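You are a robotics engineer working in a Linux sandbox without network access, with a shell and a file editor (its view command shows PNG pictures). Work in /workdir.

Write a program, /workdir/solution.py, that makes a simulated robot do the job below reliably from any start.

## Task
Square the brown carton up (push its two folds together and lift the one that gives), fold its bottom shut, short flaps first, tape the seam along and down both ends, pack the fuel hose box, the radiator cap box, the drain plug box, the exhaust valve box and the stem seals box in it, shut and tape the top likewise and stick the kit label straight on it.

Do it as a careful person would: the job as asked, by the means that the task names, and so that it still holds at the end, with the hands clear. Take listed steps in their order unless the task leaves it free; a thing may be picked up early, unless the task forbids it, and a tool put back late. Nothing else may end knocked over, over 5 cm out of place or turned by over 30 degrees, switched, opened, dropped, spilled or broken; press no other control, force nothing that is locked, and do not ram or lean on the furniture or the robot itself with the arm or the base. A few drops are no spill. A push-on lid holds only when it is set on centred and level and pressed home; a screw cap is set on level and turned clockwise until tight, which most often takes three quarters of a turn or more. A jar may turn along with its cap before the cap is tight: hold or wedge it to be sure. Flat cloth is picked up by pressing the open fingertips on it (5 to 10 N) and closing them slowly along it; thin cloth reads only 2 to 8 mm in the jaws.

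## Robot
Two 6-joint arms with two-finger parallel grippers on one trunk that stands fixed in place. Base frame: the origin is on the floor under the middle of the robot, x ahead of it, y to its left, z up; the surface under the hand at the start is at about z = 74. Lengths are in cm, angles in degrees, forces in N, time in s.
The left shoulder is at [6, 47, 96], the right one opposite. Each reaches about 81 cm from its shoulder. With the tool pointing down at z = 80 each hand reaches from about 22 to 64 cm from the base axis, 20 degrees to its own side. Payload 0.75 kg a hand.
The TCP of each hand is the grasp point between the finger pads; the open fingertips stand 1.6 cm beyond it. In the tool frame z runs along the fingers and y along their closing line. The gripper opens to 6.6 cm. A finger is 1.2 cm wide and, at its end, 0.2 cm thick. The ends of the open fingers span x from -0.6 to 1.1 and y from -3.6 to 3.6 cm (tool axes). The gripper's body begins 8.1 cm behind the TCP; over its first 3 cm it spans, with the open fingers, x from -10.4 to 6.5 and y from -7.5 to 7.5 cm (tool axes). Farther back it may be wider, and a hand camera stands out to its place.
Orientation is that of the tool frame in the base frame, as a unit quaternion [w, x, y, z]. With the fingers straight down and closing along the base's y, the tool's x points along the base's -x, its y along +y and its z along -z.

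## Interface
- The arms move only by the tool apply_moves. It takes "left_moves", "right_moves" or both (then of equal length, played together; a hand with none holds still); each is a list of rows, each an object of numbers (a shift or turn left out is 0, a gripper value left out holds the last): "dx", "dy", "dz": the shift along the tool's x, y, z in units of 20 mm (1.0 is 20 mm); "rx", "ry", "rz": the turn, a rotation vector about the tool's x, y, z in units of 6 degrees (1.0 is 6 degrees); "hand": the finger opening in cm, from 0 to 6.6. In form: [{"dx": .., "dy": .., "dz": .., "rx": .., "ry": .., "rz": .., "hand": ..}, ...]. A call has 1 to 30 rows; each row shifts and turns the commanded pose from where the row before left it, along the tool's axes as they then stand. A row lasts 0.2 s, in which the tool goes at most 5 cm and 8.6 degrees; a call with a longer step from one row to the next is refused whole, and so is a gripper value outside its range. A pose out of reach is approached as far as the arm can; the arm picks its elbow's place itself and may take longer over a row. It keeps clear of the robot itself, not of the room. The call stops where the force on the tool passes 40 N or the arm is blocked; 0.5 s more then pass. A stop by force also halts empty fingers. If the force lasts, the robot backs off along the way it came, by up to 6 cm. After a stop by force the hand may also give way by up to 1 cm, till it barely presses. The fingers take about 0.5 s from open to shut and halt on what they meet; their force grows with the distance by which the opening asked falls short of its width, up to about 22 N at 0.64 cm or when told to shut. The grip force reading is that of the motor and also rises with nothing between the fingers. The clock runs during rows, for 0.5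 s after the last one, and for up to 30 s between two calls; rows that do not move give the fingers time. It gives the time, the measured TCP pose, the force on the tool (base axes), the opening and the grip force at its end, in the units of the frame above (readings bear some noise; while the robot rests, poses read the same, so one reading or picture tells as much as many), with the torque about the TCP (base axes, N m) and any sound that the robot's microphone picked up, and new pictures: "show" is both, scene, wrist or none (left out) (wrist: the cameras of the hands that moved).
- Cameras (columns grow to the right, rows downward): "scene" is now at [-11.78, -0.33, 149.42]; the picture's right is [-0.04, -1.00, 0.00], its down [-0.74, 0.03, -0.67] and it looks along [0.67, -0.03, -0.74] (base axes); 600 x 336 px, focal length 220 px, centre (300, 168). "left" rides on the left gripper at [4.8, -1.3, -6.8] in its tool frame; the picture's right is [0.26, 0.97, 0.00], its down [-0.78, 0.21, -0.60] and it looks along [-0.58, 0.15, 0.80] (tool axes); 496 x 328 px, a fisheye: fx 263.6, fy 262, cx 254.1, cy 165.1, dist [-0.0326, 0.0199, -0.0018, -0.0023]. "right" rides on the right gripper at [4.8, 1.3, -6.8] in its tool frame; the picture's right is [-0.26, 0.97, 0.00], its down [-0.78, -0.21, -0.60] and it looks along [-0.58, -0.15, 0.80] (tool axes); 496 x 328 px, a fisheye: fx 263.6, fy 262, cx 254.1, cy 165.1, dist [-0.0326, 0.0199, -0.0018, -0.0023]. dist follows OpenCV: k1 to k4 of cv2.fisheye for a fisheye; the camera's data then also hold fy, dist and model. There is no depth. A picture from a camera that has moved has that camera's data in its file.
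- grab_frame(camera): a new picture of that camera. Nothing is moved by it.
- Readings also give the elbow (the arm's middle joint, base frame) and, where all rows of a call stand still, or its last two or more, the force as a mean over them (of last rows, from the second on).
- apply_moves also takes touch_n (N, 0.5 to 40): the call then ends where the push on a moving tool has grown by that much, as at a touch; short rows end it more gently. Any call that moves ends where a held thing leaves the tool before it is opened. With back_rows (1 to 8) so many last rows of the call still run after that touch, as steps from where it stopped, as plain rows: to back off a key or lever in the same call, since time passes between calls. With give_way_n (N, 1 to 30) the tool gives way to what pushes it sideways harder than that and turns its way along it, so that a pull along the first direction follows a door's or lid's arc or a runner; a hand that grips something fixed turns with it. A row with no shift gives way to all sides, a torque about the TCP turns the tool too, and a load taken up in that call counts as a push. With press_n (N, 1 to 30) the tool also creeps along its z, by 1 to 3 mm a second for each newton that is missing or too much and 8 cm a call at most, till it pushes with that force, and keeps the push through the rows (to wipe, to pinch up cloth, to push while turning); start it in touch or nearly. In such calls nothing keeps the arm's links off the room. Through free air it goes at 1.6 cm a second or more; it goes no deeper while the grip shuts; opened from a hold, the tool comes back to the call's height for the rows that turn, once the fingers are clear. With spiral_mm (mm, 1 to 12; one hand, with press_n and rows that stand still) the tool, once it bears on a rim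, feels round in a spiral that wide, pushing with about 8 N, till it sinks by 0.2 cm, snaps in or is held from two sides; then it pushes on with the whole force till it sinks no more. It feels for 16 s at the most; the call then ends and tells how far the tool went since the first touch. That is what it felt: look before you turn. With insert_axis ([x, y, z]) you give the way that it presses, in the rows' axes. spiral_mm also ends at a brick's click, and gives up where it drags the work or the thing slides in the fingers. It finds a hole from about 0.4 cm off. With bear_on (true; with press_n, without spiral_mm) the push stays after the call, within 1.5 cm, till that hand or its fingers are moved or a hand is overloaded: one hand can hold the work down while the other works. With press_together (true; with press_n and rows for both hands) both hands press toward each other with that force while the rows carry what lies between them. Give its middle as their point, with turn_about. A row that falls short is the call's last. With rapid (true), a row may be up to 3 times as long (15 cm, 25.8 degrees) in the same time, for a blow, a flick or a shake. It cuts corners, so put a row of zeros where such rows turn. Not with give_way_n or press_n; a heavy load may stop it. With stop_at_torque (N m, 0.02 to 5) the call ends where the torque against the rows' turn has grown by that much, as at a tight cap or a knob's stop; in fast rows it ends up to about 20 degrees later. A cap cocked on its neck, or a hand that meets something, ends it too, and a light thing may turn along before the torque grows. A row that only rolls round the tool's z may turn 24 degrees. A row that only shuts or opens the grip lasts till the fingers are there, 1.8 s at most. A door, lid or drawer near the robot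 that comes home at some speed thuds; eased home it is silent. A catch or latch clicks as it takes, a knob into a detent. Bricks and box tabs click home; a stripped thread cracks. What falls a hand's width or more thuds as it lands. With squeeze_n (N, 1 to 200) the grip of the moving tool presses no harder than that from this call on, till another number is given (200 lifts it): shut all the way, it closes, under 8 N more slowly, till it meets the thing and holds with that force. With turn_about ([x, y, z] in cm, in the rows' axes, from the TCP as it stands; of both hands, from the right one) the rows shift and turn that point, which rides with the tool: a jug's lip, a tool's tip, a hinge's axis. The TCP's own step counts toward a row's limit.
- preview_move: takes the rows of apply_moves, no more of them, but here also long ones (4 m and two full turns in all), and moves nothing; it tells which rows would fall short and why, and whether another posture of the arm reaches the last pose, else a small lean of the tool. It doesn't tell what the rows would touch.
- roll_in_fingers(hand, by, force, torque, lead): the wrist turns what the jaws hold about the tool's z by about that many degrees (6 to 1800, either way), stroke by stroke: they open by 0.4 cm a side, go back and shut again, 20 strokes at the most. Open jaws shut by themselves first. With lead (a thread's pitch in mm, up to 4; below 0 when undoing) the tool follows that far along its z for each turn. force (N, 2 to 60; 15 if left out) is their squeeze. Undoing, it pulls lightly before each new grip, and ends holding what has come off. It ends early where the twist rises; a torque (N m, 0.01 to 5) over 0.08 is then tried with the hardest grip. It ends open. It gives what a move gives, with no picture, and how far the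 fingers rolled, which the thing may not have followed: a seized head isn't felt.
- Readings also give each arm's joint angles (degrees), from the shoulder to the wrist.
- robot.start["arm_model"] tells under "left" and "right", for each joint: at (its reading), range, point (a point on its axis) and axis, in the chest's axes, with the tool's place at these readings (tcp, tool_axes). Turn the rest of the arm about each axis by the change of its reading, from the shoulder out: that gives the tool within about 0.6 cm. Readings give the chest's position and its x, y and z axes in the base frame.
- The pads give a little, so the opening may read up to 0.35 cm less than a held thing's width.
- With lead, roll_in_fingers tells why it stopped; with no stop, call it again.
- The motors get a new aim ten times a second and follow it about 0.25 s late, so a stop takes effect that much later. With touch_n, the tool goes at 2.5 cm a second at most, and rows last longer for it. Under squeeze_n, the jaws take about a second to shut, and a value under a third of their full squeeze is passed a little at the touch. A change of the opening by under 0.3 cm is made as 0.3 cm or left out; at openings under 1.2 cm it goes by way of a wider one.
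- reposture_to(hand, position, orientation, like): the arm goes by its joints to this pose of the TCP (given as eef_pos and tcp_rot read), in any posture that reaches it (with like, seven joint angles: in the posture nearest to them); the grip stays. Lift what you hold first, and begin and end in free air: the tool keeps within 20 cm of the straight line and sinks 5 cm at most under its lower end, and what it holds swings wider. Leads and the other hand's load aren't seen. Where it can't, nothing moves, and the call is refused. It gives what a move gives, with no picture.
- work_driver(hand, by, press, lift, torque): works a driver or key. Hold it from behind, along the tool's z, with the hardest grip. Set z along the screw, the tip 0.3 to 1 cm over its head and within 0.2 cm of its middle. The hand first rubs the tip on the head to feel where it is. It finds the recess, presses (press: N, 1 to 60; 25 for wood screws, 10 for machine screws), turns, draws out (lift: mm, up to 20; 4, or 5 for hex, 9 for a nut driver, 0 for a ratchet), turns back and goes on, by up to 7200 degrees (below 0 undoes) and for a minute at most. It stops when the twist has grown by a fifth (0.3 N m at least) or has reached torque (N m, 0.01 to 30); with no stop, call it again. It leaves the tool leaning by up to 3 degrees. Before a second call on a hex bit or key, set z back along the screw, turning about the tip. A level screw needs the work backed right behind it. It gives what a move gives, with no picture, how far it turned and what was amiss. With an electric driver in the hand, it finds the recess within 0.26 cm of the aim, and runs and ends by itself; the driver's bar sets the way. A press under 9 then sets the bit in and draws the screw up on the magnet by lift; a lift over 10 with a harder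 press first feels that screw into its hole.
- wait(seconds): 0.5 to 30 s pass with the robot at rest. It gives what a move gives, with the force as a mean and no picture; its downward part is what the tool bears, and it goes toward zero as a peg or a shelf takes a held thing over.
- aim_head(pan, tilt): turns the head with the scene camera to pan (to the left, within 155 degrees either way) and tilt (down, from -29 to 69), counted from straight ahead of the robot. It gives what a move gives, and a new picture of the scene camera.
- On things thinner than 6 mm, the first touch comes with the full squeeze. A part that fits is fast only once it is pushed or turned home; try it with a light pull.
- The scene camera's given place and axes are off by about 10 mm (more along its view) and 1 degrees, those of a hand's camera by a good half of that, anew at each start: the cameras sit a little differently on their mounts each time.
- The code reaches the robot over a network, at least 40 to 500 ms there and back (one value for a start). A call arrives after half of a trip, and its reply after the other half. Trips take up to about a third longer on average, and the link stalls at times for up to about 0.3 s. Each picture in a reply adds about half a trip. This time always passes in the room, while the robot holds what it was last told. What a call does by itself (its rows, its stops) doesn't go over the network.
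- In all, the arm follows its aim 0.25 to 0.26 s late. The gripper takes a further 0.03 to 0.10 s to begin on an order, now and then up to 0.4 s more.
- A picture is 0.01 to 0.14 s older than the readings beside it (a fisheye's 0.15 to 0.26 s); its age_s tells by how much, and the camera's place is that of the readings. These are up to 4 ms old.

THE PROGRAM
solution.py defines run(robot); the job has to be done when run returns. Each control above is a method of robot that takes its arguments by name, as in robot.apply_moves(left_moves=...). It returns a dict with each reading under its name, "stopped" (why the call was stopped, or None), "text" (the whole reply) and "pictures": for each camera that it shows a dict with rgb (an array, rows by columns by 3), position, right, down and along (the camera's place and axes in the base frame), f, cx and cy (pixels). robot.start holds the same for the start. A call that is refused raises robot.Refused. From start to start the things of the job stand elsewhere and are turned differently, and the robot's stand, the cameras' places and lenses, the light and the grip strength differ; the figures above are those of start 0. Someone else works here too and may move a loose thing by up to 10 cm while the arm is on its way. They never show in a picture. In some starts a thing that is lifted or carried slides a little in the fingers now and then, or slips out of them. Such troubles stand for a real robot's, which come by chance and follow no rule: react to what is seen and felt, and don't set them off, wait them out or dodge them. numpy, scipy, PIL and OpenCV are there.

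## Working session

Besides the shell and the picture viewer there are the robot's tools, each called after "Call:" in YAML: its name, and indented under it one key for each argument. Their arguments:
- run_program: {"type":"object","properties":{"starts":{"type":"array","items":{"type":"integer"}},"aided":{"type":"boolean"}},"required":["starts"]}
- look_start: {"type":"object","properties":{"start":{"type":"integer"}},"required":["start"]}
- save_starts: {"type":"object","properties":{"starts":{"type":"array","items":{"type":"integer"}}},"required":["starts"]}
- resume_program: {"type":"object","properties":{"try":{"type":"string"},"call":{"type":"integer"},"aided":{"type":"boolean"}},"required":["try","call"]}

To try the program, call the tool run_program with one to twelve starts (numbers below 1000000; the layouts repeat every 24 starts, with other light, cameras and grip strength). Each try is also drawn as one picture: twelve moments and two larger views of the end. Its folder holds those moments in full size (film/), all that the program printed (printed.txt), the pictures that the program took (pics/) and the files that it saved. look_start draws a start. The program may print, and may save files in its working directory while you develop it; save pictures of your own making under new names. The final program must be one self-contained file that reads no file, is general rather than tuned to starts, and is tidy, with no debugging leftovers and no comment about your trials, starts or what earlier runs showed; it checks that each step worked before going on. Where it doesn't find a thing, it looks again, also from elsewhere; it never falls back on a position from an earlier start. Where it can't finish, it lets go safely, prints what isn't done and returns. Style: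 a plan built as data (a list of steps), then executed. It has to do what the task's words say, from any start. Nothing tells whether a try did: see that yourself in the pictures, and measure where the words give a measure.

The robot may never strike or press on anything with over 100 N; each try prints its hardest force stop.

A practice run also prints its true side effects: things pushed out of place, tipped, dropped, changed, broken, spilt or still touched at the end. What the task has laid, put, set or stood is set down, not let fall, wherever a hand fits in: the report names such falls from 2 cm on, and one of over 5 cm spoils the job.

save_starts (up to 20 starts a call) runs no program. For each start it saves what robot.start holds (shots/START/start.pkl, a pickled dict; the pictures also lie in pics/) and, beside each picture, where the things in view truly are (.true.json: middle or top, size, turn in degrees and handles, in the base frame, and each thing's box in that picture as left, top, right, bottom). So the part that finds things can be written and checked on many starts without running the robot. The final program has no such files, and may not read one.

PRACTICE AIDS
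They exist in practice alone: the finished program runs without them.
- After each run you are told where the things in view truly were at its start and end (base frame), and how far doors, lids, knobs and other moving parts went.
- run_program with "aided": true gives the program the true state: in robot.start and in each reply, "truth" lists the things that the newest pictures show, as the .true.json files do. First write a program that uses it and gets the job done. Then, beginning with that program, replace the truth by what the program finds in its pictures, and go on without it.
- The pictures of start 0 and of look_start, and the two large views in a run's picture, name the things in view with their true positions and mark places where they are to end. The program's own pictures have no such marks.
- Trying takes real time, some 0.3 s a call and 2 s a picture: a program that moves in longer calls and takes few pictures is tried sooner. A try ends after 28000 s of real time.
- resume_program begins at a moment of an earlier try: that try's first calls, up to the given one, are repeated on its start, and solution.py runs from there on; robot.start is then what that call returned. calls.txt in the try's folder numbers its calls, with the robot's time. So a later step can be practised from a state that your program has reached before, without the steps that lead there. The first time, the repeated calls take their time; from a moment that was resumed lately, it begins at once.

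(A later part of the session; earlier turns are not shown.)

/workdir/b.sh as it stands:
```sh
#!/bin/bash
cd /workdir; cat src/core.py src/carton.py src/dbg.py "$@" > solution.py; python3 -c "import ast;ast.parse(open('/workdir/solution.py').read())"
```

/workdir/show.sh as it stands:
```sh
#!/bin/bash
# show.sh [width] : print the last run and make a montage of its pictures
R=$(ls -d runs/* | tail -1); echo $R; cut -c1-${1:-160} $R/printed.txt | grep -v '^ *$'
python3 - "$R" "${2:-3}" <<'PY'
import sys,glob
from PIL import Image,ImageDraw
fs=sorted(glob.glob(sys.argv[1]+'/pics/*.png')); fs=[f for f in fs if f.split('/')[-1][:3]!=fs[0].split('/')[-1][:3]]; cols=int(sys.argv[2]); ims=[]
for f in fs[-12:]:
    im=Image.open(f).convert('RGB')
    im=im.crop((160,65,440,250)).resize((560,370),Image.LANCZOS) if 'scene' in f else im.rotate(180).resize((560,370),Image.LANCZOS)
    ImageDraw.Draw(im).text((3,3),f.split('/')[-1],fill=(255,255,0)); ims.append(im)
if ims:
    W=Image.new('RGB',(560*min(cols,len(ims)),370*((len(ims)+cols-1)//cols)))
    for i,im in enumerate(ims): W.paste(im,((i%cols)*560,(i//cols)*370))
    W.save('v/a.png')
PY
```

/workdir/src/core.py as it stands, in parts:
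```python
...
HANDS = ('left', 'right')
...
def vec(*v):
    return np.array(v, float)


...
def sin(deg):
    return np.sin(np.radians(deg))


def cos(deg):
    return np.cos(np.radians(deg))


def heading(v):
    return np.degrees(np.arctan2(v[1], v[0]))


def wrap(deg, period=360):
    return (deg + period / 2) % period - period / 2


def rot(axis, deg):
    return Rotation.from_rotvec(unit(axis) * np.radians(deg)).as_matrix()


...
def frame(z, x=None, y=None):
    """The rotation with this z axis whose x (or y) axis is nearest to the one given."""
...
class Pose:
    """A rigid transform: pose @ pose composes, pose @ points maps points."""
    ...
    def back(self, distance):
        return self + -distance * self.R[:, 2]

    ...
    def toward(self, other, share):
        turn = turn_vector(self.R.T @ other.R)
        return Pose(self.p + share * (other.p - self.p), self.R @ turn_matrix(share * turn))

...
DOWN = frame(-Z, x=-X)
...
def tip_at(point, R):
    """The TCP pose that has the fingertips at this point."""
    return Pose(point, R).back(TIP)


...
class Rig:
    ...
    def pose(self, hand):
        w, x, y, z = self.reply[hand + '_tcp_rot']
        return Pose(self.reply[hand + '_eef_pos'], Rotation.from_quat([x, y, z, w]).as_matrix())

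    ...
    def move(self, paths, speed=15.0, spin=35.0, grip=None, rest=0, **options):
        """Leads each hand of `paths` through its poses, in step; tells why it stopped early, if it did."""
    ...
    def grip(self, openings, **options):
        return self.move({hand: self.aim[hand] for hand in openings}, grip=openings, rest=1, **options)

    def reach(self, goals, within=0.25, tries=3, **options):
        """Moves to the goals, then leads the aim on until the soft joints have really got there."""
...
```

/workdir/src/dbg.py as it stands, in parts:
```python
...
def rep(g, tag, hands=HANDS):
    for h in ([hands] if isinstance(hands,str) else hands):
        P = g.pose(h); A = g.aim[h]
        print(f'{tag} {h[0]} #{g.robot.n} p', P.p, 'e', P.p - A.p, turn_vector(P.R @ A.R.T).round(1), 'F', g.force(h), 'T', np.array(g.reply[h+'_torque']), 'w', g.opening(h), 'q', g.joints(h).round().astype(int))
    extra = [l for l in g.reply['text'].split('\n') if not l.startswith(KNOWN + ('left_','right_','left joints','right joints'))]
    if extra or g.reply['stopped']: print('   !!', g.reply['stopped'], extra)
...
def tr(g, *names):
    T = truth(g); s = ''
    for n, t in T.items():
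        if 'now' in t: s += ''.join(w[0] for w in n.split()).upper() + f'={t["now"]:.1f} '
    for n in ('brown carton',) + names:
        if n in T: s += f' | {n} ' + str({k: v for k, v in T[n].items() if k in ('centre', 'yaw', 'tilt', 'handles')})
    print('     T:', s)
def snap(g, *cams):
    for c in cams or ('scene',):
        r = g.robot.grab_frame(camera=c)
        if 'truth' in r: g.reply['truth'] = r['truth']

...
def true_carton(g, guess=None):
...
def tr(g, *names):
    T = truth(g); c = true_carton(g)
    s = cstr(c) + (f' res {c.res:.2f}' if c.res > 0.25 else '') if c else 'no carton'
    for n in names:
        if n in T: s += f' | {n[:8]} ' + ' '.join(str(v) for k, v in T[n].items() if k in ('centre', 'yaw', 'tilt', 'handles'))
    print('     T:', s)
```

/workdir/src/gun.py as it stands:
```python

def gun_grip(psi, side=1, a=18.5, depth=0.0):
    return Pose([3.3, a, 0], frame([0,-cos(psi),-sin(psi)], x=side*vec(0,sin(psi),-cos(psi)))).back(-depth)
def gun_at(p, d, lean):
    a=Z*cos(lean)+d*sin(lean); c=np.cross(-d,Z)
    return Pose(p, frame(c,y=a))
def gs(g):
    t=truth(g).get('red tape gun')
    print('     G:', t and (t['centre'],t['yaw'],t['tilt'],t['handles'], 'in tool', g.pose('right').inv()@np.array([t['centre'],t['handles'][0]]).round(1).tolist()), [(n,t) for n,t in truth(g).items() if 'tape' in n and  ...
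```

Call:
resume_program:
  try: "017_start5"
  call: 127
  aided: true

```text
start 5: the program ran to its end; ended at 234 s after 20 calls; force stops 1, the hardest at 46 N; side effects: kit carton is still touched; kit carton front bottom is still touched; picture: runs/025_start5/film.png
truly, at the start (base frame, cm): brown carton middle [38.5, 8.5, 74.2], turned -90.0 degrees; fuel hose box middle [31.5, 28.2, 76.0], turned 21.0 degrees; brown carton inside top [34.0, 8.5, 82.8], turned -90.0 degrees; radiator cap box middle [42.8, 32.2, 76.0], turned 180.0 degrees; drain plug box middle [57.0, 28.3, 75.3], turned -42.0 degrees; exhaust valve box middle [46.1, 44.4, 75.4], turned -96.0 degrees; stem seals box middle [26.6, 38.4, 75.1], turned 62.0 degrees; kit label middle [53.5, -40.5, 81.5], turned -90.0 degrees; brown carton back bottom flap middle [29.1, -8.5, 75.2], turned to 0.0 degrees (shut 90.0, open 0.0); brown carton back wall middle [38.5, -8.5, 75.2], turned to 178.0 degrees (shut 90.0, open 0.0); brown carton front bottom flap middle [29.1, 8.5, 74.2], turned to 0.0 degrees (shut 90.0, open 0.0); brown carton left bottom flap middle [29.5, 12.0, 74.9], turned to 0.0 degrees (shut 90.0, open 0.0); brown carton left wall middle [38.5, 12.0, 74.9], turned to 2.0 degrees (shut 90.0, open 0.0); brown carton back top flap middle [47.9, -8.5, 75.2], turned to 0.0 degrees (shut 90.0, open 0.0); brown carton front top flap middle [47.9, 8.5, 74.2], turned to 0.0 degrees (shut 90.0, open 0.0); brown carton left top flap middle [47.5, 12.0, 74.9], turned to 0.0 degrees (shut 90.0, open 0.0)
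truly, at the end (base frame, cm): brown carton middle [36.9, -5.0, 87.6], turned 1.0 degrees; fuel hose box middle [28.4, 52.1, 76.0], turned 3.0 degrees; brown carton inside top [36.7, 3.6, 92.1], turned 1.0 degrees; radiator cap box middle [40.2, 56.0, 76.0], turned -179.0 degrees; drain plug box middle [57.2, 28.6, 75.3], turned -42.0 degrees; exhaust valve box middle [45.7, 45.3, 75.4], turned -97.0 degrees; stem seals box middle [26.6, 38.4, 75.1], turned 62.0 degrees; kit label middle [53.5, -40.5, 81.5], turned -90.0 degrees; brown carton front bottom flap middle [36.9, -4.9, 97.0], turned to 1.2 degrees (shut 90.0, open 0.0); brown carton left bottom flap middle [28.8, 3.3, 94.0], turned to 66.6 degrees (shut 90.0, open 0.0); brown carton right bottom flap middle [45.0, 4.0, 93.5], turned to 74.1 degrees (shut 90.0, open 0.0); brown carton front top flap middle [36.9, -5.0, 78.3], turned to -0.0 degrees (shut 90.0, open 0.0); brown carton back bottom flap middle [37.1, 12.3, 97.0], turned to 0.4 degrees (shut 90.0, open 0.0); brown carton left wall middle [24.8, 3.4, 87.6], turned to 88.0 degrees (shut 90.0, open 0.0); brown carton right wall middle [49.2, 3.9, 87.6], turned to 88.0 degrees (shut 90.0, open 0.0); brown carton back wall middle [37.1, 12.3, 87.6], turned to 92.0 degrees (shut 90.0, open 0.0)
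truly, parts that move: brown carton back bottom flap turns from 90 (shut) to 0 (open) degrees: 0 at the start, 0 to 6.1 on the way, 0.4 at the end; brown carton back wall turns from 90 (shut) to 0 (open) degrees: 178 at the start, 86.8 to 178 on the way, 92 at the end; brown carton front bottom flap turns from 90 (shut) to 0 (open) degrees: 0 at the start, -0.2 to 1.4 on the way, 1.2 at the end; brown carton left bottom flap turns from 90 (shut) to 0 (open) degrees: 0 at the start, -1.2 to 126 on the way, 66.6 at the end; brown carton left wall turns from 90 (shut) to 0 (open) degrees: 2 at the start, 2 to 93.2 on the way, 88 at the end; brown carton back top flap turns from 90 (shut) to 0 (open) degrees: 0 at the start, 0 to 1.8 on the way, 1.8 at the end; brown carton front top flap turns from 90 (shut) to 0 (open) degrees: 0 at the start, 0 to 0.7 on the way, -0 at the end; brown carton left top flap turns from 90 (shut) to 0 (open) degrees: 0 at the start, 0 to 0.5 on the way, 0.5 at the end
```

```bash
cd /workdir && ./show.sh 200 | grep -v '^       \['
```

```text
runs/025_start5
resumed (np.float64(0.10999999999999481), 126, '../017_start5/state.pkl')
     T: p [37.16  0.74 87.62] u [-0.19  0.98 -0.  ] w [ 0. -0. -1.] sq 87.7 bot[f0 r74 b0 l67] top[r0]
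pinch r #133 p [28.62 -0.92 98.74] e [ 0.19  0.25 -1.07] [-1.5  0.8 -0.2] F [3.6 6.5 0. ] T [-0.16  0.06  0.01] w 0.24 q [ 64  33  55   0  92 143]
turned r #134 p [ 36.9  -11.7   99.27] e [-0.1  -0.03  0.57] [ 0.3 -0.1 -0.5] F [-4.5 -5.  -2.8] T [ 0.1  -0.27 -0.1 ] w 0.24 q [49 22 72  0 86 49]
     T: p [36.71 -4.3  87.62] u [-1.    0.02  0.  ] w [-0. -0. -1.] sq 88.0 bot[f1 r74 b0 l67] top[f0]
hold l #139 p [38.46 -3.6  98.54] e [0. 0. 0.] [0. 0. 0.] F [-2.4  3.3  4.3] T [ 0.39  0.25 -0.03] w 6.6 q [ 64  28  74 -27  45 -12]
   !! stopped in row 11 (left hand): the force on the tool passed its limit at 46 N (the readings are from after the stop); the commanded pose is now the measured one []
     T: p [36.95 -4.1  87.62] u [-1.    0.02  0.  ] w [-0.  0. -1.] sq 89.5 bot[f1 r74 b6 l67] top[b2]
f45 r #141 p [ 36.51 -10.11  98.58] e [-0.07 -0.28 -0.2 ] [ 0.   0.9 -0.1] F [-4.  -3.8  0.7] T [0.01 0.02 0.11] w 4.05 q [ 34   9 111  68  46  82]
     T: p [37.01  0.9  87.62] u [-1.   -0.02 -0.  ] w [ 0. -0. -1.] sq 88.0 bot[f1 r74 b0 l67] top[f1]
     T: p [36.96  1.75 87.62] u [-1.   -0.02 -0.  ] w [ 0. -0. -1.] sq 88.0 bot[f1 r74 b0 l67] top[f1]
f100 r #146 p [36.98 -7.47 93.39] e [0.35 0.03 0.46] [ 0.7  0.1 -0. ] F [1.1 0.1 1.7] T [0.04 0.06 0.13] w 4.05 q [ 37  17 110  78  42  70]
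     T: p [37.    3.65 87.62] u [-1.   -0.02 -0.  ] w [ 0. -0. -1.] sq 88.0 bot[f1 r74 b0 l67] top[f-0]
TROUBLE the left hand cannot reach [ 37.  10. 107.] [  44.68   -5.77  114.96   45.79   15.79 -178.31]
END call 147                                                                                                                                                                                            
```

View /workdir/v/a.png

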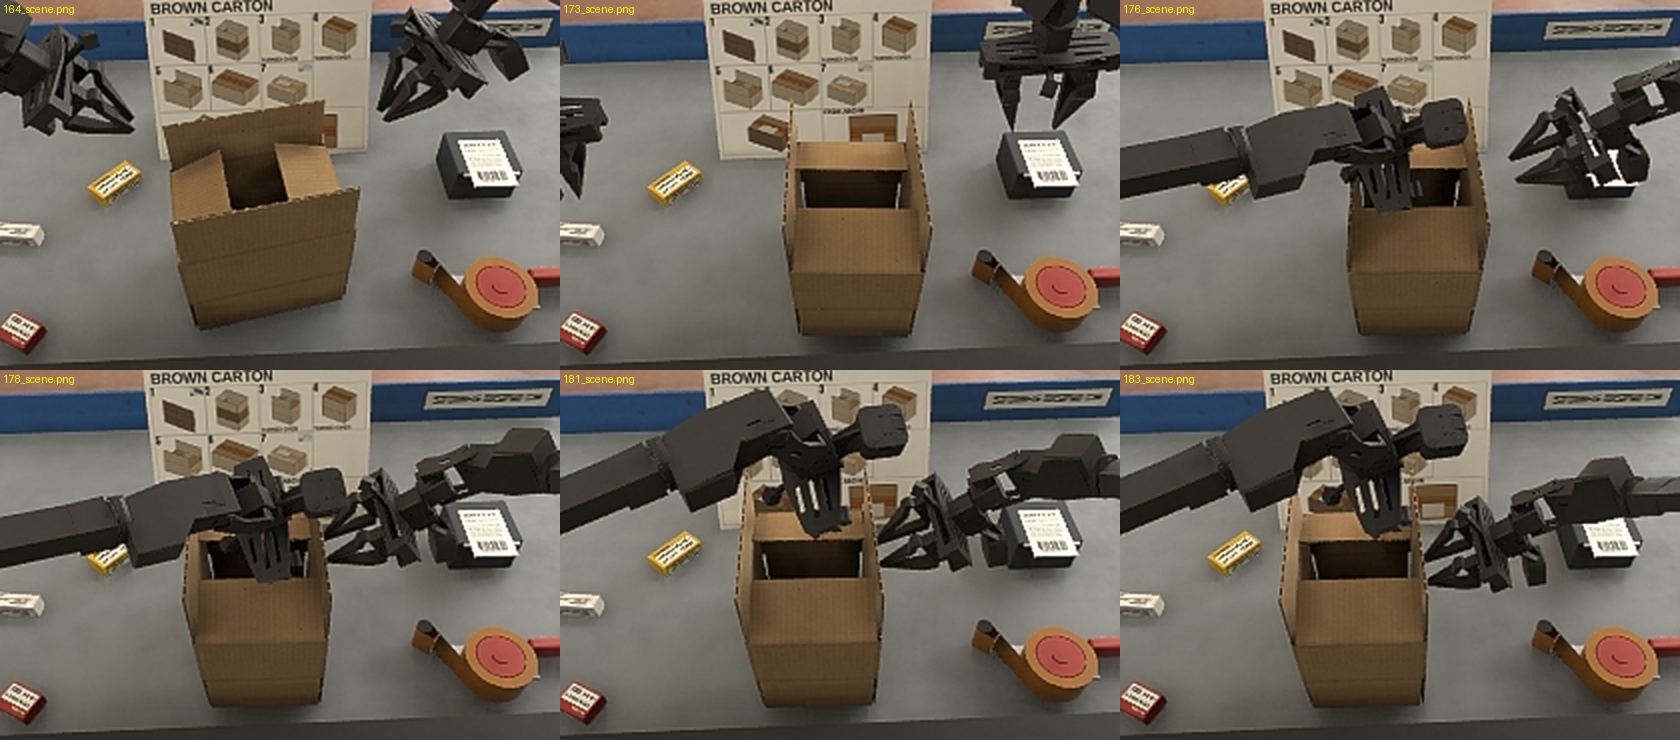

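```bash
cd /workdir && cat > src/e2.py <<'EOF'
def main(g, mem):
    g.robot.n=127
    snap(g); c=true_carton(g); tr(g)
    C=Pose([*c.pose.p[:2],92.32],rot(Z,heading(c.pose.R[:,0])-90))
    S={'left':1,'right':-1}
    def P(h,a,r=5.0,off=0.5):
        s=S[h]; t=np.interp(a,[0,90,150,180],[50,25,5,-5])
        R=frame([0,-s*sin(t),-cos(t)],x=[0,-s,0])
        return C@tip_at([0,s*(12.17-r*sin(a)+off*cos(a)),r*cos(a)+off*sin(a)],R)
    for a,w in [(140,0)]*4+[(140,30),(140,30),(160,0),(175,0),(190,0),(205,0)]:
        g.move({h:[P(h,b) for b in np.linspace(80,a,6)] for h in HANDS}); 
        if w: g.robot.wait(seconds=w)
        rep(g,f'{a} {w}'); snap(g); tr(g)
        g.move({h:[P(h,b) for b in np.linspace(a,55,6)] for h in HANDS}); snap(g); tr(g)
EOF
./b.sh src/e2.py
```

```text
(no output)
```

Call:
resume_program:
  try: "017_start5"
  call: 127
  aided: true

```text
start 5: the program ran to its end; ended at 313 s after 43 calls; force stops 1, the hardest at 40 N; side effects: none; picture: runs/026_start5/film.png
truly, at the start (base frame, cm): brown carton middle [38.5, 8.5, 74.2], turned -90.0 degrees; fuel hose box middle [31.5, 28.2, 76.0], turned 21.0 degrees; brown carton inside top [34.0, 8.5, 82.8], turned -90.0 degrees; radiator cap box middle [42.8, 32.2, 76.0], turned 180.0 degrees; drain plug box middle [57.0, 28.3, 75.3], turned -42.0 degrees; exhaust valve box middle [46.1, 44.4, 75.4], turned -96.0 degrees; stem seals box middle [26.6, 38.4, 75.1], turned 62.0 degrees; kit label middle [53.5, -40.5, 81.5], turned -90.0 degrees; brown carton back bottom flap middle [29.1, -8.5, 75.2], turned to 0.0 degrees (shut 90.0, open 0.0); brown carton back wall middle [38.5, -8.5, 75.2], turned to 178.0 degrees (shut 90.0, open 0.0); brown carton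 front bottom flap middle [29.1, 8.5, 74.2], turned to 0.0 degrees (shut 90.0, open 0.0); brown carton left bottom flap middle [29.5, 12.0, 74.9], turned to 0.0 degrees (shut 90.0, open 0.0); brown carton left wall middle [38.5, 12.0, 74.9], turned to 2.0 degrees (shut 90.0, open 0.0); brown carton back top flap middle [47.9, -8.5, 75.2], turned to 0.0 degrees (shut 90.0, open 0.0); brown carton front top flap middle [47.9, 8.5, 74.2], turned to 0.0 degrees (shut 90.0, open 0.0); brown carton left top flap middle [47.5, 12.0, 74.9], turned to 0.0 degrees (shut 90.0, open 0.0)
truly, at the end (base frame, cm): brown carton middle [28.2, -1.2, 87.6], turned -77.0 degrees; fuel hose box middle [28.4, 52.1, 76.0], turned 3.0 degrees; brown carton inside top [36.7, 0.7, 92.1], turned -77.0 degrees; radiator cap box middle [40.2, 56.0, 76.0], turned -179.0 degrees; drain plug box middle [57.2, 28.6, 75.3], turned -42.0 degrees; exhaust valve box middle [45.7, 45.3, 75.4], turned -97.0 degrees; stem seals box middle [26.6, 38.4, 75.1], turned 62.0 degrees; kit label middle [53.5, -40.5, 81.5], turned -90.0 degrees; brown carton right bottom flap middle [38.5, -7.1, 91.7], turned to 98.5 degrees (shut 90.0, open 0.0); brown carton left bottom flap middle [34.9, 8.3, 91.9], turned to 95.7 degrees (shut 90.0, open 0.0); brown carton right wall middle [39.4, -11.3, 87.6], turned to 89.2 degrees (shut 90.0, open 0.0); brown carton left wall middle [34.0, 12.5, 87.6], turned to 89.2 degrees (shut 90.0, open 0.0); brown carton back bottom flap middle [45.2, 2.4, 97.0], turned to -0.0 degrees (shut 90.0, open 0.0); brown carton front bottom flap middle [28.2, -1.2, 97.0], turned to 0.1 degrees (shut 90.0, open 0.0); brown carton back wall middle [45.2, 2.4, 87.6], turned to 90.8 degrees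 (shut 90.0, open 0.0); brown carton right top flap middle [39.4, -11.3, 78.7], turned to 0.2 degrees (shut 90.0, open 0.0)
truly, parts that move: brown carton back bottom flap turns from 90 (shut) to 0 (open) degrees: 0 at the start, 0 to 0.1 on the way, -0 at the end; brown carton back wall turns from 90 (shut) to 0 (open) degrees: 178 at the start, 88.7 to 178 on the way, 90.8 at the end; brown carton front bottom flap turns from 90 (shut) to 0 (open) degrees: 0 at the start, 0 to 0.1 on the way, 0.1 at the end; brown carton left bottom flap turns from 90 (shut) to 0 (open) degrees: 0 at the start, 0 to 160 on the way, 95.7 at the end; brown carton left wall turns from 90 (shut) to 0 (open) degrees: 2 at the start, 2 to 91.2 on the way, 89.2 at the end; brown carton back top flap turns from 90 (shut) to 0 (open) degrees: 0 at the start, 0 to 0 on the way, 0 at the end; brown carton front top flap turns from 90 (shut) to 0 (open) degrees: 0 at the start, 0 to 0 on the way, 0 at the end; brown carton left top flap turns from 90 (shut) to 0 (open) degrees: 0 at the start, 0 to 0.5 on the way, 0.4 at the end
```

```bash
cd /workdir && ./show.sh 200 | grep -v '^       \['
```

```text
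runs/026_start5
resumed (np.float64(0.10999999999999481), 126, '../017_start5/state.pkl')
     T: p [37.16  0.74 87.62] u [-0.19  0.98 -0.  ] w [ 0. -0. -1.] sq 87.7 bot[f0 r74 b0 l67] top[r0]
140 0 l #129 p [35.46  9.21 91.19] e [ 0.02 -0.17  0.8 ] [-0.7 -0.9 -0.4] F [-3.2  1.8  2.8] T [-0.16 -0.1  -0.05] w 2.04 q [ 50  22  88   4  61 150]
140 0 r #129 p [38.65 -7.51 91.36] e [-0.22  0.38  0.97] [ 1.5 -0.2 -0.1] F [-4.9 -2.3  2.1] T [ 0.1  -0.03 -0.06] w 1.97 q [ 47  30  76   8  68 124]
     T: p [37.21  0.8  87.63] u [-0.2   0.98 -0.  ] w [ 0. -0. -1.] sq 87.7 bot[f0 r136 b0 l125] top[r0 l0]
     T: p [37.26  0.55 87.62] u [-0.2   0.98 -0.  ] w [ 0. -0. -1.] sq 87.7 bot[f0 r93 b0 l70] top[r0]
140 0 l #133 p [35.44  9.18 91.08] e [-0.   -0.2   0.69] [-1.  -0.7 -0.2] F [-4.2  2.   1.8] T [-0.12 -0.09 -0.03] w 2.04 q [ 50  22  88   5  61 149]
140 0 r #133 p [38.67 -7.49 91.31] e [-0.2   0.4   0.92] [ 1.3  0.2 -0.2] F [-5.  -2.7  1.7] T [ 0.15 -0.03 -0.05] w 1.97 q [ 47  30  75   8  69 124]
     T: p [37.2   0.62 87.64] u [-0.2   0.98  0.  ] w [ 0.  0. -1.] sq 87.6 bot[f0 r135 b0 l128] top[r0 l0]
     T: p [37.24  0.44 87.62] u [-0.19  0.98 -0.  ] w [ 0. -0. -1.] sq 87.7 bot[f0 r90 b0 l73] top[r0]
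140 0 l #137 p [35.43  9.23 91.2 ] e [-0.01 -0.15  0.81] [-1.1 -0.5 -0.5] F [-1.9  1.6  2.1] T [-0.16 -0.09 -0.05] w 2.04 q [ 50  22  88   5  61 149]
140 0 r #137 p [38.64 -7.57 91.37] e [-0.23  0.32  0.98] [ 1.4  0.  -0. ] F [-4.2 -3.1  1.4] T [ 0.16 -0.02 -0.06] w 1.97 q [ 47  30  75   8  69 124]
     T: p [37.29  0.52 87.64] u [-0.2   0.98  0.  ] w [ 0.  0. -1.] sq 87.5 bot[f0 r134 l128] top[r0 l0]
     T: p [37.34  0.25 87.62] u [-0.19  0.98 -0.  ] w [ 0. -0. -1.] sq 87.7 bot[f0 r91 b0 l74] top[r0]
140 0 l #141 p [35.35  9.22 91.19] e [-0.09 -0.16  0.8 ] [-1.2 -0.6 -0.4] F [-2.6  2.4  1.2] T [-0.18 -0.04 -0.01] w 2.04 q [ 50  22  89   5  60 149]
140 0 r #141 p [38.63 -7.58 91.28] e [-0.24  0.31  0.89] [ 1.6 -0.3 -0.1] F [-4.2 -2.6  2.3] T [ 0.18 -0.04 -0.02] w 1.97 q [ 47  30  76   8  68 124]
     T: p [37.33  0.3  87.64] u [-0.2   0.98  0.  ] w [-0.  0. -1.] sq 87.6 bot[f0 r133 l129] top[r0 l0]
     T: p [37.4  -0.09 87.63] u [-0.2   0.98 -0.  ] w [ 0. -0. -1.] sq 87.7 bot[f0 r91 b0 l76] top[r0]
140 30 l #146 p [35.45  9.18 91.21] e [ 0.01 -0.2   0.82] [-1.1 -0.5 -0.4] F [-2.7  1.8  2.1] T [-0.1  -0.11 -0.02] w 2.04 q [ 50  22  88   5  61 149]
140 30 r #146 p [38.57 -7.53 91.29] e [-0.3   0.36  0.9 ] [1.3 0.2 0. ] F [-4.6 -3.4  0.9] T [ 0.14  0.   -0.07] w 1.97 q [ 47  30  75   8  69 124]
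     T: p [37.41 -0.02 87.63] u [-0.2   0.98 -0.  ] w [-0. -0. -1.] sq 87.7 bot[f0 r130 b0 l132] top[r0 l0]
     T: p [37.44 -0.25 87.63] u [-0.19  0.98 -0.  ] w [ 0. -0. -1.] sq 87.7 bot[f0 r79 b0 l80] top[r0]
140 30 l #151 p [35.37  9.13 91.2 ] e [-0.07 -0.25  0.81] [-1.  -0.9 -0.4] F [-2.7  2.4  2.6] T [-0.18 -0.09 -0.02] w 2.04 q [ 51  22  88   4  61 150]
140 30 r #151 p [38.62 -7.51 91.24] e [-0.25  0.38  0.85] [1.2 0.2 0.1] F [-6.3 -2.2  0.1] T [ 0.11  0.01 -0.05] w 1.97 q [ 48  30  75   8  69 124]
     T: p [37.45 -0.13 87.63] u [-0.2   0.98 -0.  ] w [ 0. -0. -1.] sq 87.6 bot[f0 r129 b0 l133] top[r0 l0]
     T: p [37.45 -0.18 87.62] u [-0.19  0.98 -0.  ] w [ 0. -0. -1.] sq 87.7 bot[f0 r79 b0 l80] top[r0]
160 0 l #155 p [35.21 10.03 90.31] e [ 0.01 -0.56  0.92] [-1.5 -1.  -0.7] F [-1.7 -0.9  2.7] T [-0.15 -0.09 -0.08] w 2.04 q [ 51  25  86   1  66 151]
160 0 r #155 p [38.79 -8.52 90.21] e [-0.32  0.58  0.82] [ 1.5 -0.1 -0.3] F [-5.2 -2.6  1.2] T [ 0.18  0.   -0.04] w 1.97 q [ 49  32  74   2  72 127]
     T: p [37.5  -0.05 87.63] u [-0.2   0.98  0.  ] w [-0.  0. -1.] sq 87.9 bot[f0 r148 b0 l153] top[r0 l0]
     T: p [37.5  -0.25 87.62] u [-0.19  0.98 -0.  ] w [-0. -0. -1.] sq 87.7 bot[f0 r95 b0 l95] top[r0]
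175 0 l #159 p [35.16 10.8  90.39] e [ 0.17 -0.87  1.41] [-2.4 -1.3 -1.3] F [-0.7 -4.8  6.7] T [ 0.01 -0.28 -0.18] w 2.04 q [ 52  26  84  -1  70 152]
175 0 r #159 p [38.78 -9.33 89.76] e [-0.55  0.86  0.78] [2.1 0.3 0.2] F [-5.7  0.8  1. ] T [ 0.09  0.05 -0.01] w 1.97 q [ 49  33  73  -1  75 128]
     T: p [37.42  0.37 87.71] u [-0.2   0.98 -0.01] w [ 0.   -0.01 -1.  ] sq 89.1 bot[f0 r166 l159] top[r0 l0]
     T: p [37.45  0.2  87.62] u [-0.2   0.98 -0.  ] w [-0. -0. -1.] sq 88.1 bot[f0 r91 b0 l91] top[r0]
190 0 l #163 p [34.59 11.24 90.04] e [-0.15 -1.67  1.14] [-3.3 -1.5 -1.5] F [  3.8 -16.9   1.2] T [ 0.03  0.18 -0.17] w 2.04 q [ 52  25  86  -2  70 152]
190 0 r #163 p [38.05 -9.02 89.98] e [-1.52  2.4   1.08] [3.8 0.5 2.1] F [-4.  15.7  0.5] T [-0.08 -0.21  0.11] w 1.97 q [ 50  32  74  -1  74 127]
     T: p [36.84  0.9  87.65] u [-0.21  0.98 -0.  ] w [ 0. -0. -1.] sq 90.5 bot[f0 r166 b0 l160] top[r0 l0]
     T: p [37.05  0.57 87.62] u [-0.22  0.98 -0.  ] w [-0. -0. -1.] sq 88.5 bot[f0 r96 b0 l94] top[r0]
205 0 l #167 p [34.04 11.49 89.93] e [0. 0. 0.] [0. 0. 0.] F [ 0.4 -2.1  1.6] T [0.07 0.11 0.  ] w 2.04 q [ 52  24  88  -1  69 153]
205 0 r #167 p [37.47 -8.68 90.14] e [0. 0. 0.] [0. 0. 0.] F [-0.8  1.3  0.3] T [ 0.03  0.02 -0.02] w 1.97 q [ 51  32  75  -1  74 127]
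   !! stopped in row 10 (left hand): the force on the tool passed its limit at 40 N (the readings are from after the stop); the commanded pose is now the measured one []
     T: p [35.87  1.08 87.62] u [-0.2   0.98  0.  ] w [ 0.  0. -1.] sq 91.1 bot[r164 b0 l159] top[r0 l0]
     T: p [36.7   0.59 87.62] u [-0.22  0.98 -0.  ] w [ 0. -0. -1.] sq 89.2 bot[f0 r98 b-0 l96] top[r0]
END call 170                                                                                                                                                                                            
```

```bash
cd /workdir && cat >> src/gun.py <<'EOF'
def topframe(g):
    snap(g); c=true_carton(g); tr(g)
    return Pose(c.pose.p+5.08*Z,rot(Z,wrap(heading(c.pose.R[:,0]),180)))
EOF
cat > src/e2.py <<'EOF'
def main(g, mem):
    g.move({h:g.aim[h]+vec(0,s*8,12) for h,s in zip(HANDS,(1,-1))})
    snap(g); c=true_carton(g); tr(g)
    K0=Pose(c.pose.p+5.08*Z,rot(Z,heading(-c.pose.R[:,0])))
    P=Pose([0,-8.67,6],frame(-Z,x=-X))
    g.move({'left':Pose([30,30,105],DOWN)})
    g.reach({'right':[(K0@P).back(8),K0@P]},grip={'right':5}); g.grip({'right':0}); rep(g,'pinch','right')
    K=Pose([37,-5,92.7])
    g.move({'right':[K0.toward(K,s)@P for s in (.25,.5,.75,1)]}); rep(g,'turned','right'); 
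    g.grip({'right':5}); g.move({'right':[g.aim['right']+8*Z,g.aim['right']+vec(0,-15,8)]})
    K=topframe(g)
    def F(s,a,r=6.8,off=0.5,t=40,x=0):
        return K@tip_at([x,s*(8.67-r*sin(a)+off*cos(a)),r*cos(a)+off*sin(a)],frame([0,-s*sin(t),-cos(t)],x=-X))
    g.move({'left':F(1,0,off=5),'right':F(-1,0,off=5)},grip={'left':0,'right':0})
    for aa in [(0,15,30),(45,60)]:
        g.move({'left':[F(1,a) for a in aa],'right':[F(-1,a) for a in aa]},speed=8); rep(g,f'f{aa}'); snap(g); tr(g)
    g.move({'right':[F(-1,75,r=6.2),F(-1,100,r=5)]},speed=8); rep(g,'r'); snap(g); tr(g)
    RS=frame([sin(45),0,-cos(45)],x=Z)
    RS=frame([sin(45),0,-cos(45)],x=-Z)
    g.move({'left':[K@tip_at([-8,2.8,3.5],RS),K@tip_at([-8,3,1.8],RS)]},speed=8); snap(g); tr(g)
    g.move({'left':K@tip_at([-8,0,1.8],RS)},grip={'left':6.6})
    g.move({'left':K@tip_at([-8,0,-1.2],RS)},speed=5); rep(g,'hold'); 
    g.move({'right':g.aim['right']+vec(0,-12,10)}); snap(g); tr(g)
    h='right'
    GUN=Pose([35,-25.6,76.9],frame(Z,y=-Y))
    G=GUN@gun_grip(52,1,18.8)
    g.reach({h:[Pose([35,-35,105],frame(-Z,x=Y)),Pose([35,-40,100],frame(-Z,x=X)),G.back(8)]},grip={h:6.6}); rep(g,'above',h)
    g.reach({h:G}); rep(g,'at',h)
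    g.grip({h:0},squeeze_n=200); rep(g,'grip',h)
    g.move({h:G+25*Z},speed=8)
    Kg=gun_grip(49,1,18.8)
    g.move({h:[gun_at([40,-22,95],-X,10)@Kg,K@gun_at([16,0,2],-X,10)@Kg]}); rep(g,'ready',h); snap(g); gs(g); tr(g)
EOF
./b.sh src/gun.py src/e2.py
```

```text
(no output)
```

Call:
resume_program:
  try: "026_start5"
  call: 169
  aided: true

```text
start 5: the program ran to its end; ended at 347 s after 23 calls; force stops 1, the hardest at 40 N; side effects: kit carton back bottom is still touched; kit carton front bottom is still touched; picture: runs/027_start5/film.png
truly, at the start (base frame, cm): brown carton middle [38.5, 8.5, 74.2], turned -90.0 degrees; fuel hose box middle [31.5, 28.2, 76.0], turned 21.0 degrees; brown carton inside top [34.0, 8.5, 82.8], turned -90.0 degrees; radiator cap box middle [42.8, 32.2, 76.0], turned 180.0 degrees; drain plug box middle [57.0, 28.3, 75.3], turned -42.0 degrees; exhaust valve box middle [46.1, 44.4, 75.4], turned -96.0 degrees; stem seals box middle [26.6, 38.4, 75.1], turned 62.0 degrees; kit label middle [53.5, -40.5, 81.5], turned -90.0 degrees; brown carton back bottom flap middle [29.1, -8.5, 75.2], turned to 0.0 degrees (shut 90.0, open 0.0); brown carton back wall middle [38.5, -8.5, 75.2], turned to 178.0 degrees (shut 90.0, open 0.0); brown carton front bottom flap middle [29.1, 8.5, 74.2], turned to 0.0 degrees (shut 90.0, open 0.0); brown carton left bottom flap middle [29.5, 12.0, 74.9], turned to 0.0 degrees (shut 90.0, open 0.0); brown carton left wall middle [38.5, 12.0, 74.9], turned to 2.0 degrees (shut 90.0, open 0.0); brown carton back top flap middle [47.9, -8.5, 75.2], turned to 0.0 degrees (shut 90.0, open 0.0); brown carton front top flap middle [47.9, 8.5, 74.2], turned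 to 0.0 degrees (shut 90.0, open 0.0); brown carton left top flap middle [47.5, 12.0, 74.9], turned to 0.0 degrees (shut 90.0, open 0.0)
truly, at the end (base frame, cm): brown carton middle [36.0, -8.9, 87.6], turned 13.0 degrees; fuel hose box middle [28.4, 52.1, 76.0], turned 3.0 degrees; brown carton inside top [34.0, -0.4, 92.1], turned 13.0 degrees; drain plug box middle [57.2, 28.6, 75.3], turned -42.0 degrees; exhaust valve box middle [45.7, 45.3, 75.4], turned -97.0 degrees; stem seals box middle [26.6, 38.4, 75.1], turned 62.0 degrees; kit label middle [53.5, -40.5, 81.5], turned -90.0 degrees; brown carton left bottom flap middle [26.7, -2.3, 91.9], turned to 95.6 degrees (shut 90.0, open 0.0); brown carton left wall middle [22.4, -3.1, 87.6], turned to 87.7 degrees (shut 90.0, open 0.0); brown carton front bottom flap middle [36.1, -9.4, 97.0], turned to -7.5 degrees (shut 90.0, open 0.0); brown carton back bottom flap middle [33.1, 6.3, 96.5], turned to 27.3 degrees (shut 90.0, open 0.0); brown carton right bottom flap middle [42.0, 1.6, 91.7], turned to 98.1 degrees (shut 90.0, open 0.0); brown carton back wall middle [32.7, 8.2, 87.6], turned to 92.3 degrees (shut 90.0, open 0.0); brown carton left top flap middle [22.5, -3.1, 78.6], turned to 0.4 degrees (shut 90.0, open 0.0); brown carton front top flap middle [36.0, -9.0, 78.3], turned to -1.6 degrees (shut 90.0, open 0.0); brown carton right wall middle [46.2, 2.4, 87.6], turned to 87.7 degrees (shut 90.0, open 0.0)
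truly, parts that move: brown carton back bottom flap turns from 90 (shut) to 0 (open) degrees: 0 at the start, 0 to 27.3 on the way, 27.3 at the end; brown carton back wall turns from 90 (shut) to 0 (open) degrees: 178 at the start, 88 to 178 on the way, 92.3 at the end; brown carton front bottom flap turns from 90 (shut) to 0 (open) degrees: 0 at the start, -7.5 to 17.4 on the way, -7.5 at the end; brown carton left bottom flap turns from 90 (shut) to 0 (open) degrees: 0 at the start, 0 to 160 on the way, 95.6 at the end; brown carton left wall turns from 90 (shut) to 0 (open) degrees: 2 at the start, 2 to 92 on the way, 87.7 at the end; brown carton back top flap turns from 90 (shut) to 0 (open) degrees: 0 at the start, 0 to 0 on the way, 0 at the end; brown carton front top flap turns from 90 (shut) to 0 (open) degrees: 0 at the start, -1.6 to 0.2 on the way, -1.6 at the end; brown carton left top flap turns from 90 (shut) to 0 (open) degrees: 0 at the start, 0 to 0.5 on the way, 0.4 at the end
```

```bash
cd /workdir && ./show.sh 200 | grep -v '^       \['
```

```text
runs/027_start5
resumed (np.float64(0.05999999999998984), 170, '../026_start5/state2.pkl')
     T: p [36.7   0.59 87.62] u [-0.22  0.98 -0.  ] w [ 0. -0. -1.] sq 89.2 bot[f0 r98 b-0 l96] top[r0]
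pinch r #176 p [28.2  -1.34 98.7 ] e [ 0.06 -0.06 -1.06] [-1.4  0.5  0.1] F [2.8 9.2 1.7] T [-0.12  0.08  0.05] w 0.24 q [ 64  31  58   0  90 141]
turned r #177 p [ 36.97 -13.86  98.81] e [-0.03 -0.19  0.11] [-0.1 -0.1 -0.5] F [-3.8 -3.8 -1.9] T [ 0.12 -0.21 -0.06] w 0.24 q [47 19 77  0 83 47]
     T: p [36.89 -6.25 87.62] u [-1.    0.03  0.  ] w [-0. -0. -1.] sq 87.7 bot[f1 r98 b-0 l96] top[f0]
f(0, 15, 30) l #182 p [ 37.44   1.26 100.52] e [0.35 0.78 0.46] [ 0.4 -0.4  0.2] F [-4.1  9.1  1.6] T [ 0.07  0.13 -0.11] w 0.0 q [46 21 80 34 53 30]
f(0, 15, 30) r #182 p [ 36.89 -13.94 100.48] e [ 0.19 -0.96  0.42] [-0.  -0.3 -0.4] F [ -4.5 -10.    1.2] T [-0.06  0.13  0.09] w 0.0 q [ 34   4 105  41  53  16]
     T: p [36.94 -5.93 87.62] u [-1.    0.03 -0.  ] w [ 0. -0. -1.] sq 87.7 bot[f17 r98 b21 l96] top[f-0]
f(45, 60) l #184 p [36.93 -1.9  98.01] e [-0.08  0.29  0.25] [ 0.5 -0.3 -0.2] F [-4.4  4.9 -1. ] T [ 0.12  0.05 -0.09] w 0.0 q [49 26 77 34 51 31]
f(45, 60) r #184 p [ 36.78 -10.86  98.26] e [ 0.   -0.55  0.5 ] [ 0.1  0.  -0.2] F [-3.8 -4.5 -0.1] T [-0.09  0.06  0.09] w 0.0 q [ 38   9 103  42  48  16]
     T: p [37.   -1.21 87.62] u [-1.    0.03  0.  ] w [-0. -0. -1.] sq 87.7 bot[f4 r98 b20 l96] top[f-1]
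r l #186 p [36.95 -1.93 98.02] e [-0.06  0.26  0.26] [ 0.4 -0.3 -0.3] F [-3.7  4.6 -1.6] T [ 0.07  0.04 -0.08] w 0.0 q [49 26 77 34 51 31]
r r #186 p [ 36.96 -10.76  94.58] e [0.2  0.18 1.03] [ 0.7 -0.7  0.2] F [0.6 1.3 1.9] T [-0.05  0.07  0.09] w 0.0 q [ 37  12 107  47  43   8]
     T: p [37.12 -0.54 87.62] u [-1.    0.02 -0.  ] w [ 0. -0. -1.] sq 87.7 bot[f4 r98 b20 l96] top[f-1]
     T: p [35.29 -0.82 87.62] u [-1.   -0.06  0.  ] w [-0. -0. -1.] sq 92.0 bot[f4 r98 b21 l96] top[f-0]
hold l #191 p [27.79 -6.37 95.12] e [ 0.02 -0.38  2.49] [-0.7 -1.6 -1. ] F [-1.2 -5.8 16.5] T [1.24 0.65 0.69] w 6.56 q [ 82  40  63 -48  73  92]
hold r #191 p [ 37.05 -10.81  94.52] e [0.29 0.13 0.97] [ 0.7 -0.6 -0. ] F [1.2 0.8 1.2] T [-0.05  0.09  0.07] w 0.0 q [ 37  12 107  48  43   8]
     T: p [34.32 -0.35 87.62] u [-0.97 -0.23  0.  ] w [-0. -0. -1.] sq 87.7 bot[f-8 r98 b27 l96] top[f-2 l0]
TROUBLE the right hand cannot reach [ 35. -39. 101.] [ 15.   -10.11 111.32  -0.    78.79 181.15]
END call 193                                                                                                                                                                                            
```

View /workdir/v/a.png

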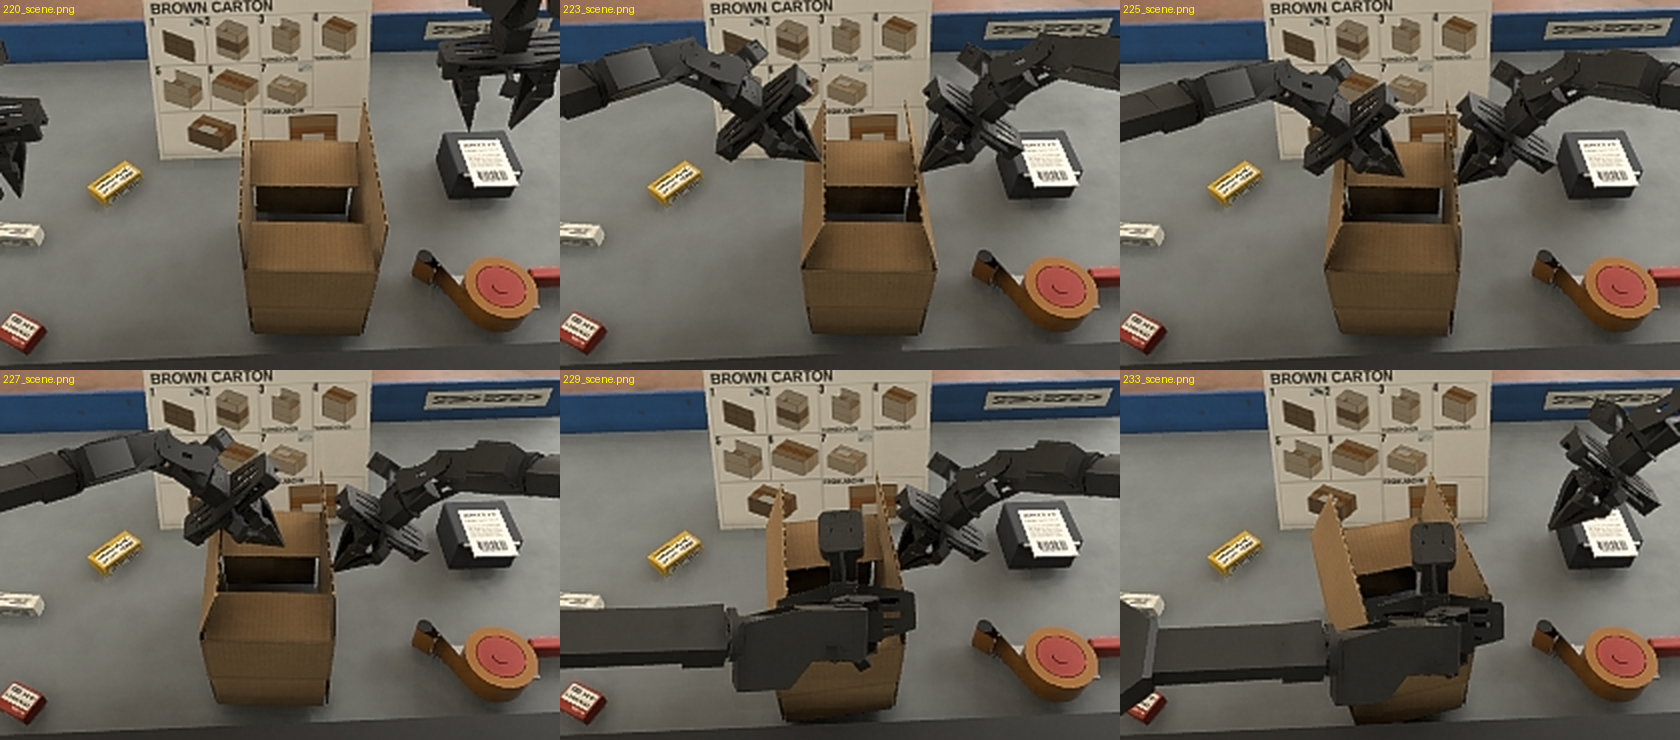

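```bash
cd /workdir && python3 - <<'EOF'
s=open('src/e2.py').read()
a=s.index("    g.move({h:g.aim[h]+vec(0,s*8"); b=s.index("    K=topframe(g)")
s=s[:a]+s[b:]
s=s.replace("r=6.8","r=4.5").replace("[F(-1,75,r=6.2),F(-1,100,r=5)]","[F(-1,75),F(-1,110)]").replace("Pose([35,-35,105],frame(-Z,x=Y)),Pose([35,-40,100],frame(-Z,x=X))","Pose([35,-35,105],frame(-Z,x=-Y))")
s=s.replace("x=-Z)","x=Z)")
open('src/e2.py','w').write(s)
EOF
./b.sh src/gun.py src/e2.py
```

```text
(no output)
```

Call:
resume_program:
  try: "027_start5"
  call: 178
  aided: true

```text
start 5: the program ran to its end; ended at 338 s after 8 calls; force stops 0; side effects: kit carton is still touched; kit carton back bottom is still touched; picture: runs/028_start5/film.png
truly, at the start (base frame, cm): brown carton middle [38.5, 8.5, 74.2], turned -90.0 degrees; fuel hose box middle [31.5, 28.2, 76.0], turned 21.0 degrees; brown carton inside top [34.0, 8.5, 82.8], turned -90.0 degrees; radiator cap box middle [42.8, 32.2, 76.0], turned 180.0 degrees; drain plug box middle [57.0, 28.3, 75.3], turned -42.0 degrees; exhaust valve box middle [46.1, 44.4, 75.4], turned -96.0 degrees; stem seals box middle [26.6, 38.4, 75.1], turned 62.0 degrees; kit label middle [53.5, -40.5, 81.5], turned -90.0 degrees; brown carton back bottom flap middle [29.1, -8.5, 75.2], turned to 0.0 degrees (shut 90.0, open 0.0); brown carton back wall middle [38.5, -8.5, 75.2], turned to 178.0 degrees (shut 90.0, open 0.0); brown carton front bottom flap middle [29.1, 8.5, 74.2], turned to 0.0 degrees (shut 90.0, open 0.0); brown carton left bottom flap middle [29.5, 12.0, 74.9], turned to 0.0 degrees (shut 90.0, open 0.0); brown carton left wall middle [38.5, 12.0, 74.9], turned to 2.0 degrees (shut 90.0, open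 0.0); brown carton back top flap middle [47.9, -8.5, 75.2], turned to 0.0 degrees (shut 90.0, open 0.0); brown carton front top flap middle [47.9, 8.5, 74.2], turned to 0.0 degrees (shut 90.0, open 0.0); brown carton left top flap middle [47.5, 12.0, 74.9], turned to 0.0 degrees (shut 90.0, open 0.0)
truly, at the end (base frame, cm): brown carton middle [36.6, -10.4, 87.6], turned 0.0 degrees; fuel hose box middle [28.4, 52.1, 76.0], turned 3.0 degrees; brown carton inside top [36.6, -1.7, 92.1], turned 0.0 degrees; radiator cap box middle [40.2, 56.0, 76.0], turned -179.0 degrees; drain plug box middle [57.2, 28.6, 75.3], turned -42.0 degrees; exhaust valve box middle [45.7, 45.3, 75.4], turned -97.0 degrees; stem seals box middle [26.6, 38.4, 75.1], turned 62.0 degrees; kit label middle [53.5, -40.5, 81.5], turned -90.0 degrees; brown carton front bottom flap middle [36.6, -10.3, 97.0], turned to 1.4 degrees (shut 90.0, open 0.0); brown carton back bottom flap middle [37.3, 3.1, 94.6], turned to 64.0 degrees (shut 90.0, open 0.0); brown carton right bottom flap middle [44.9, -1.6, 91.7], turned to 98.1 degrees (shut 90.0, open 0.0); brown carton left bottom flap middle [29.1, -1.8, 91.9], turned to 95.7 degrees (shut 90.0, open 0.0); brown carton back wall middle [37.3, 7.0, 87.6], turned to 92.3 degrees (shut 90.0, open 0.0); brown carton front top flap middle [36.6, -10.7, 78.3], turned to -4.5 degrees (shut 90.0, open 0.0); brown carton left wall middle [24.8, -1.6, 87.6], turned to 87.7 degrees (shut 90.0, open 0.0); brown carton back top flap middle [37.3, 6.7, 78.3], turned to 3.6 degrees (shut 90.0, open 0.0)
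truly, parts that move: brown carton back bottom flap turns from 90 (shut) to 0 (open) degrees: 0 at the start, 0 to 64 on the way, 64 at the end; brown carton back wall turns from 90 (shut) to 0 (open) degrees: 178 at the start, 90.8 to 178 on the way, 92.3 at the end; brown carton front bottom flap turns from 90 (shut) to 0 (open) degrees: 0 at the start, -0.1 to 12 on the way, 1.4 at the end; brown carton left bottom flap turns from 90 (shut) to 0 (open) degrees: 0 at the start, 0 to 95.7 on the way, 95.7 at the end; brown carton left wall turns from 90 (shut) to 0 (open) degrees: 2 at the start, 2 to 89.2 on the way, 87.7 at the end; brown carton back top flap turns from 90 (shut) to 0 (open) degrees: 0 at the start, 0 to 3.6 on the way, 3.6 at the end; brown carton front top flap turns from 90 (shut) to 0 (open) degrees: 0 at the start, -4.5 to 0.2 on the way, -4.5 at the end; brown carton left top flap turns from 90 (shut) to 0 (open) degrees: 0 at the start, 0 to 0 on the way, 0 at the end
```

```bash
cd /workdir && ./show.sh 200 | grep -v '^       \['
```

```text
runs/028_start5
resumed (np.float64(0.05999999999999517), 180, '../027_start5/state2.pkl')
     T: p [36.89 -6.25 87.62] u [-1.    0.03  0.  ] w [-0. -0. -1.] sq 87.7 bot[f1 r98 b-0 l96] top[f0]
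f(0, 15, 30) l #183 p [37.62  2.58 98.47] e [0.5  0.95 0.4 ] [ 0.5 -0.5  0.3] F [-4.1 11.4  1.3] T [ 0.09  0.1  -0.11] w 0.0 q [45 20 85 36 50 26]
f(0, 15, 30) r #183 p [ 36.84 -15.11  98.39] e [ 0.17 -0.98  0.32] [-0.1 -0.2 -0.2] F [ -4.  -11.6   1.9] T [-0.08  0.11  0.09] w 0.0 q [ 32   4 109  43  51  11]
     T: p [36.97 -6.04 87.62] u [-1.    0.03  0.  ] w [-0.  0. -1.] sq 87.8 bot[f12 r98 b15 l96] top[f-0]
f(45, 60) l #185 p [37.75  0.84 96.97] e [0.68 1.04 0.36] [ 0.7 -0.7  0.3] F [-4.6 11.5  1.5] T [ 0.18  0.08 -0.14] w 0.0 q [46 24 83 36 49 27]
f(45, 60) r #185 p [ 37.24 -13.51  96.94] e [ 0.52 -1.21  0.33] [-0.4 -0.4 -0.3] F [ -3.7 -11.2   1.7] T [-0.23  0.05  0.12] w 0.0 q [ 34   8 107  44  48  11]
     T: p [37.   -3.85 87.62] u [-1.    0.02 -0.  ] w [ 0. -0. -1.] sq 87.7 bot[f8 r98 b55 l96] top[f-2]
r l #187 p [37.54  0.39 97.12] e [0.47 0.59 0.51] [ 0.1 -0.3  0.3] F [-4.8  8.   1.8] T [ 0.03  0.   -0.01] w 0.0 q [47 24 83 36 49 27]
r r #187 p [ 37.42 -11.73  94.5 ] e [ 0.68 -0.18  1.64] [ 1.2 -1.2 -0.2] F [-0.3 -6.  10.2] T [0.   0.11 0.09] w 0.0 q [ 36  11 108  49  43   6]
     T: p [36.96 -1.72 87.62] u [-1.    0.01 -0.  ] w [ 0. -0. -1.] sq 87.7 bot[f1 r98 b64 l96] top[f-4]
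TROUBLE the left hand cannot reach [33. -1. 97.] [ 63.11  14.72 106.65 -72.11   7.17 203.19]
END call 188                                                                                                                                                                                            
```

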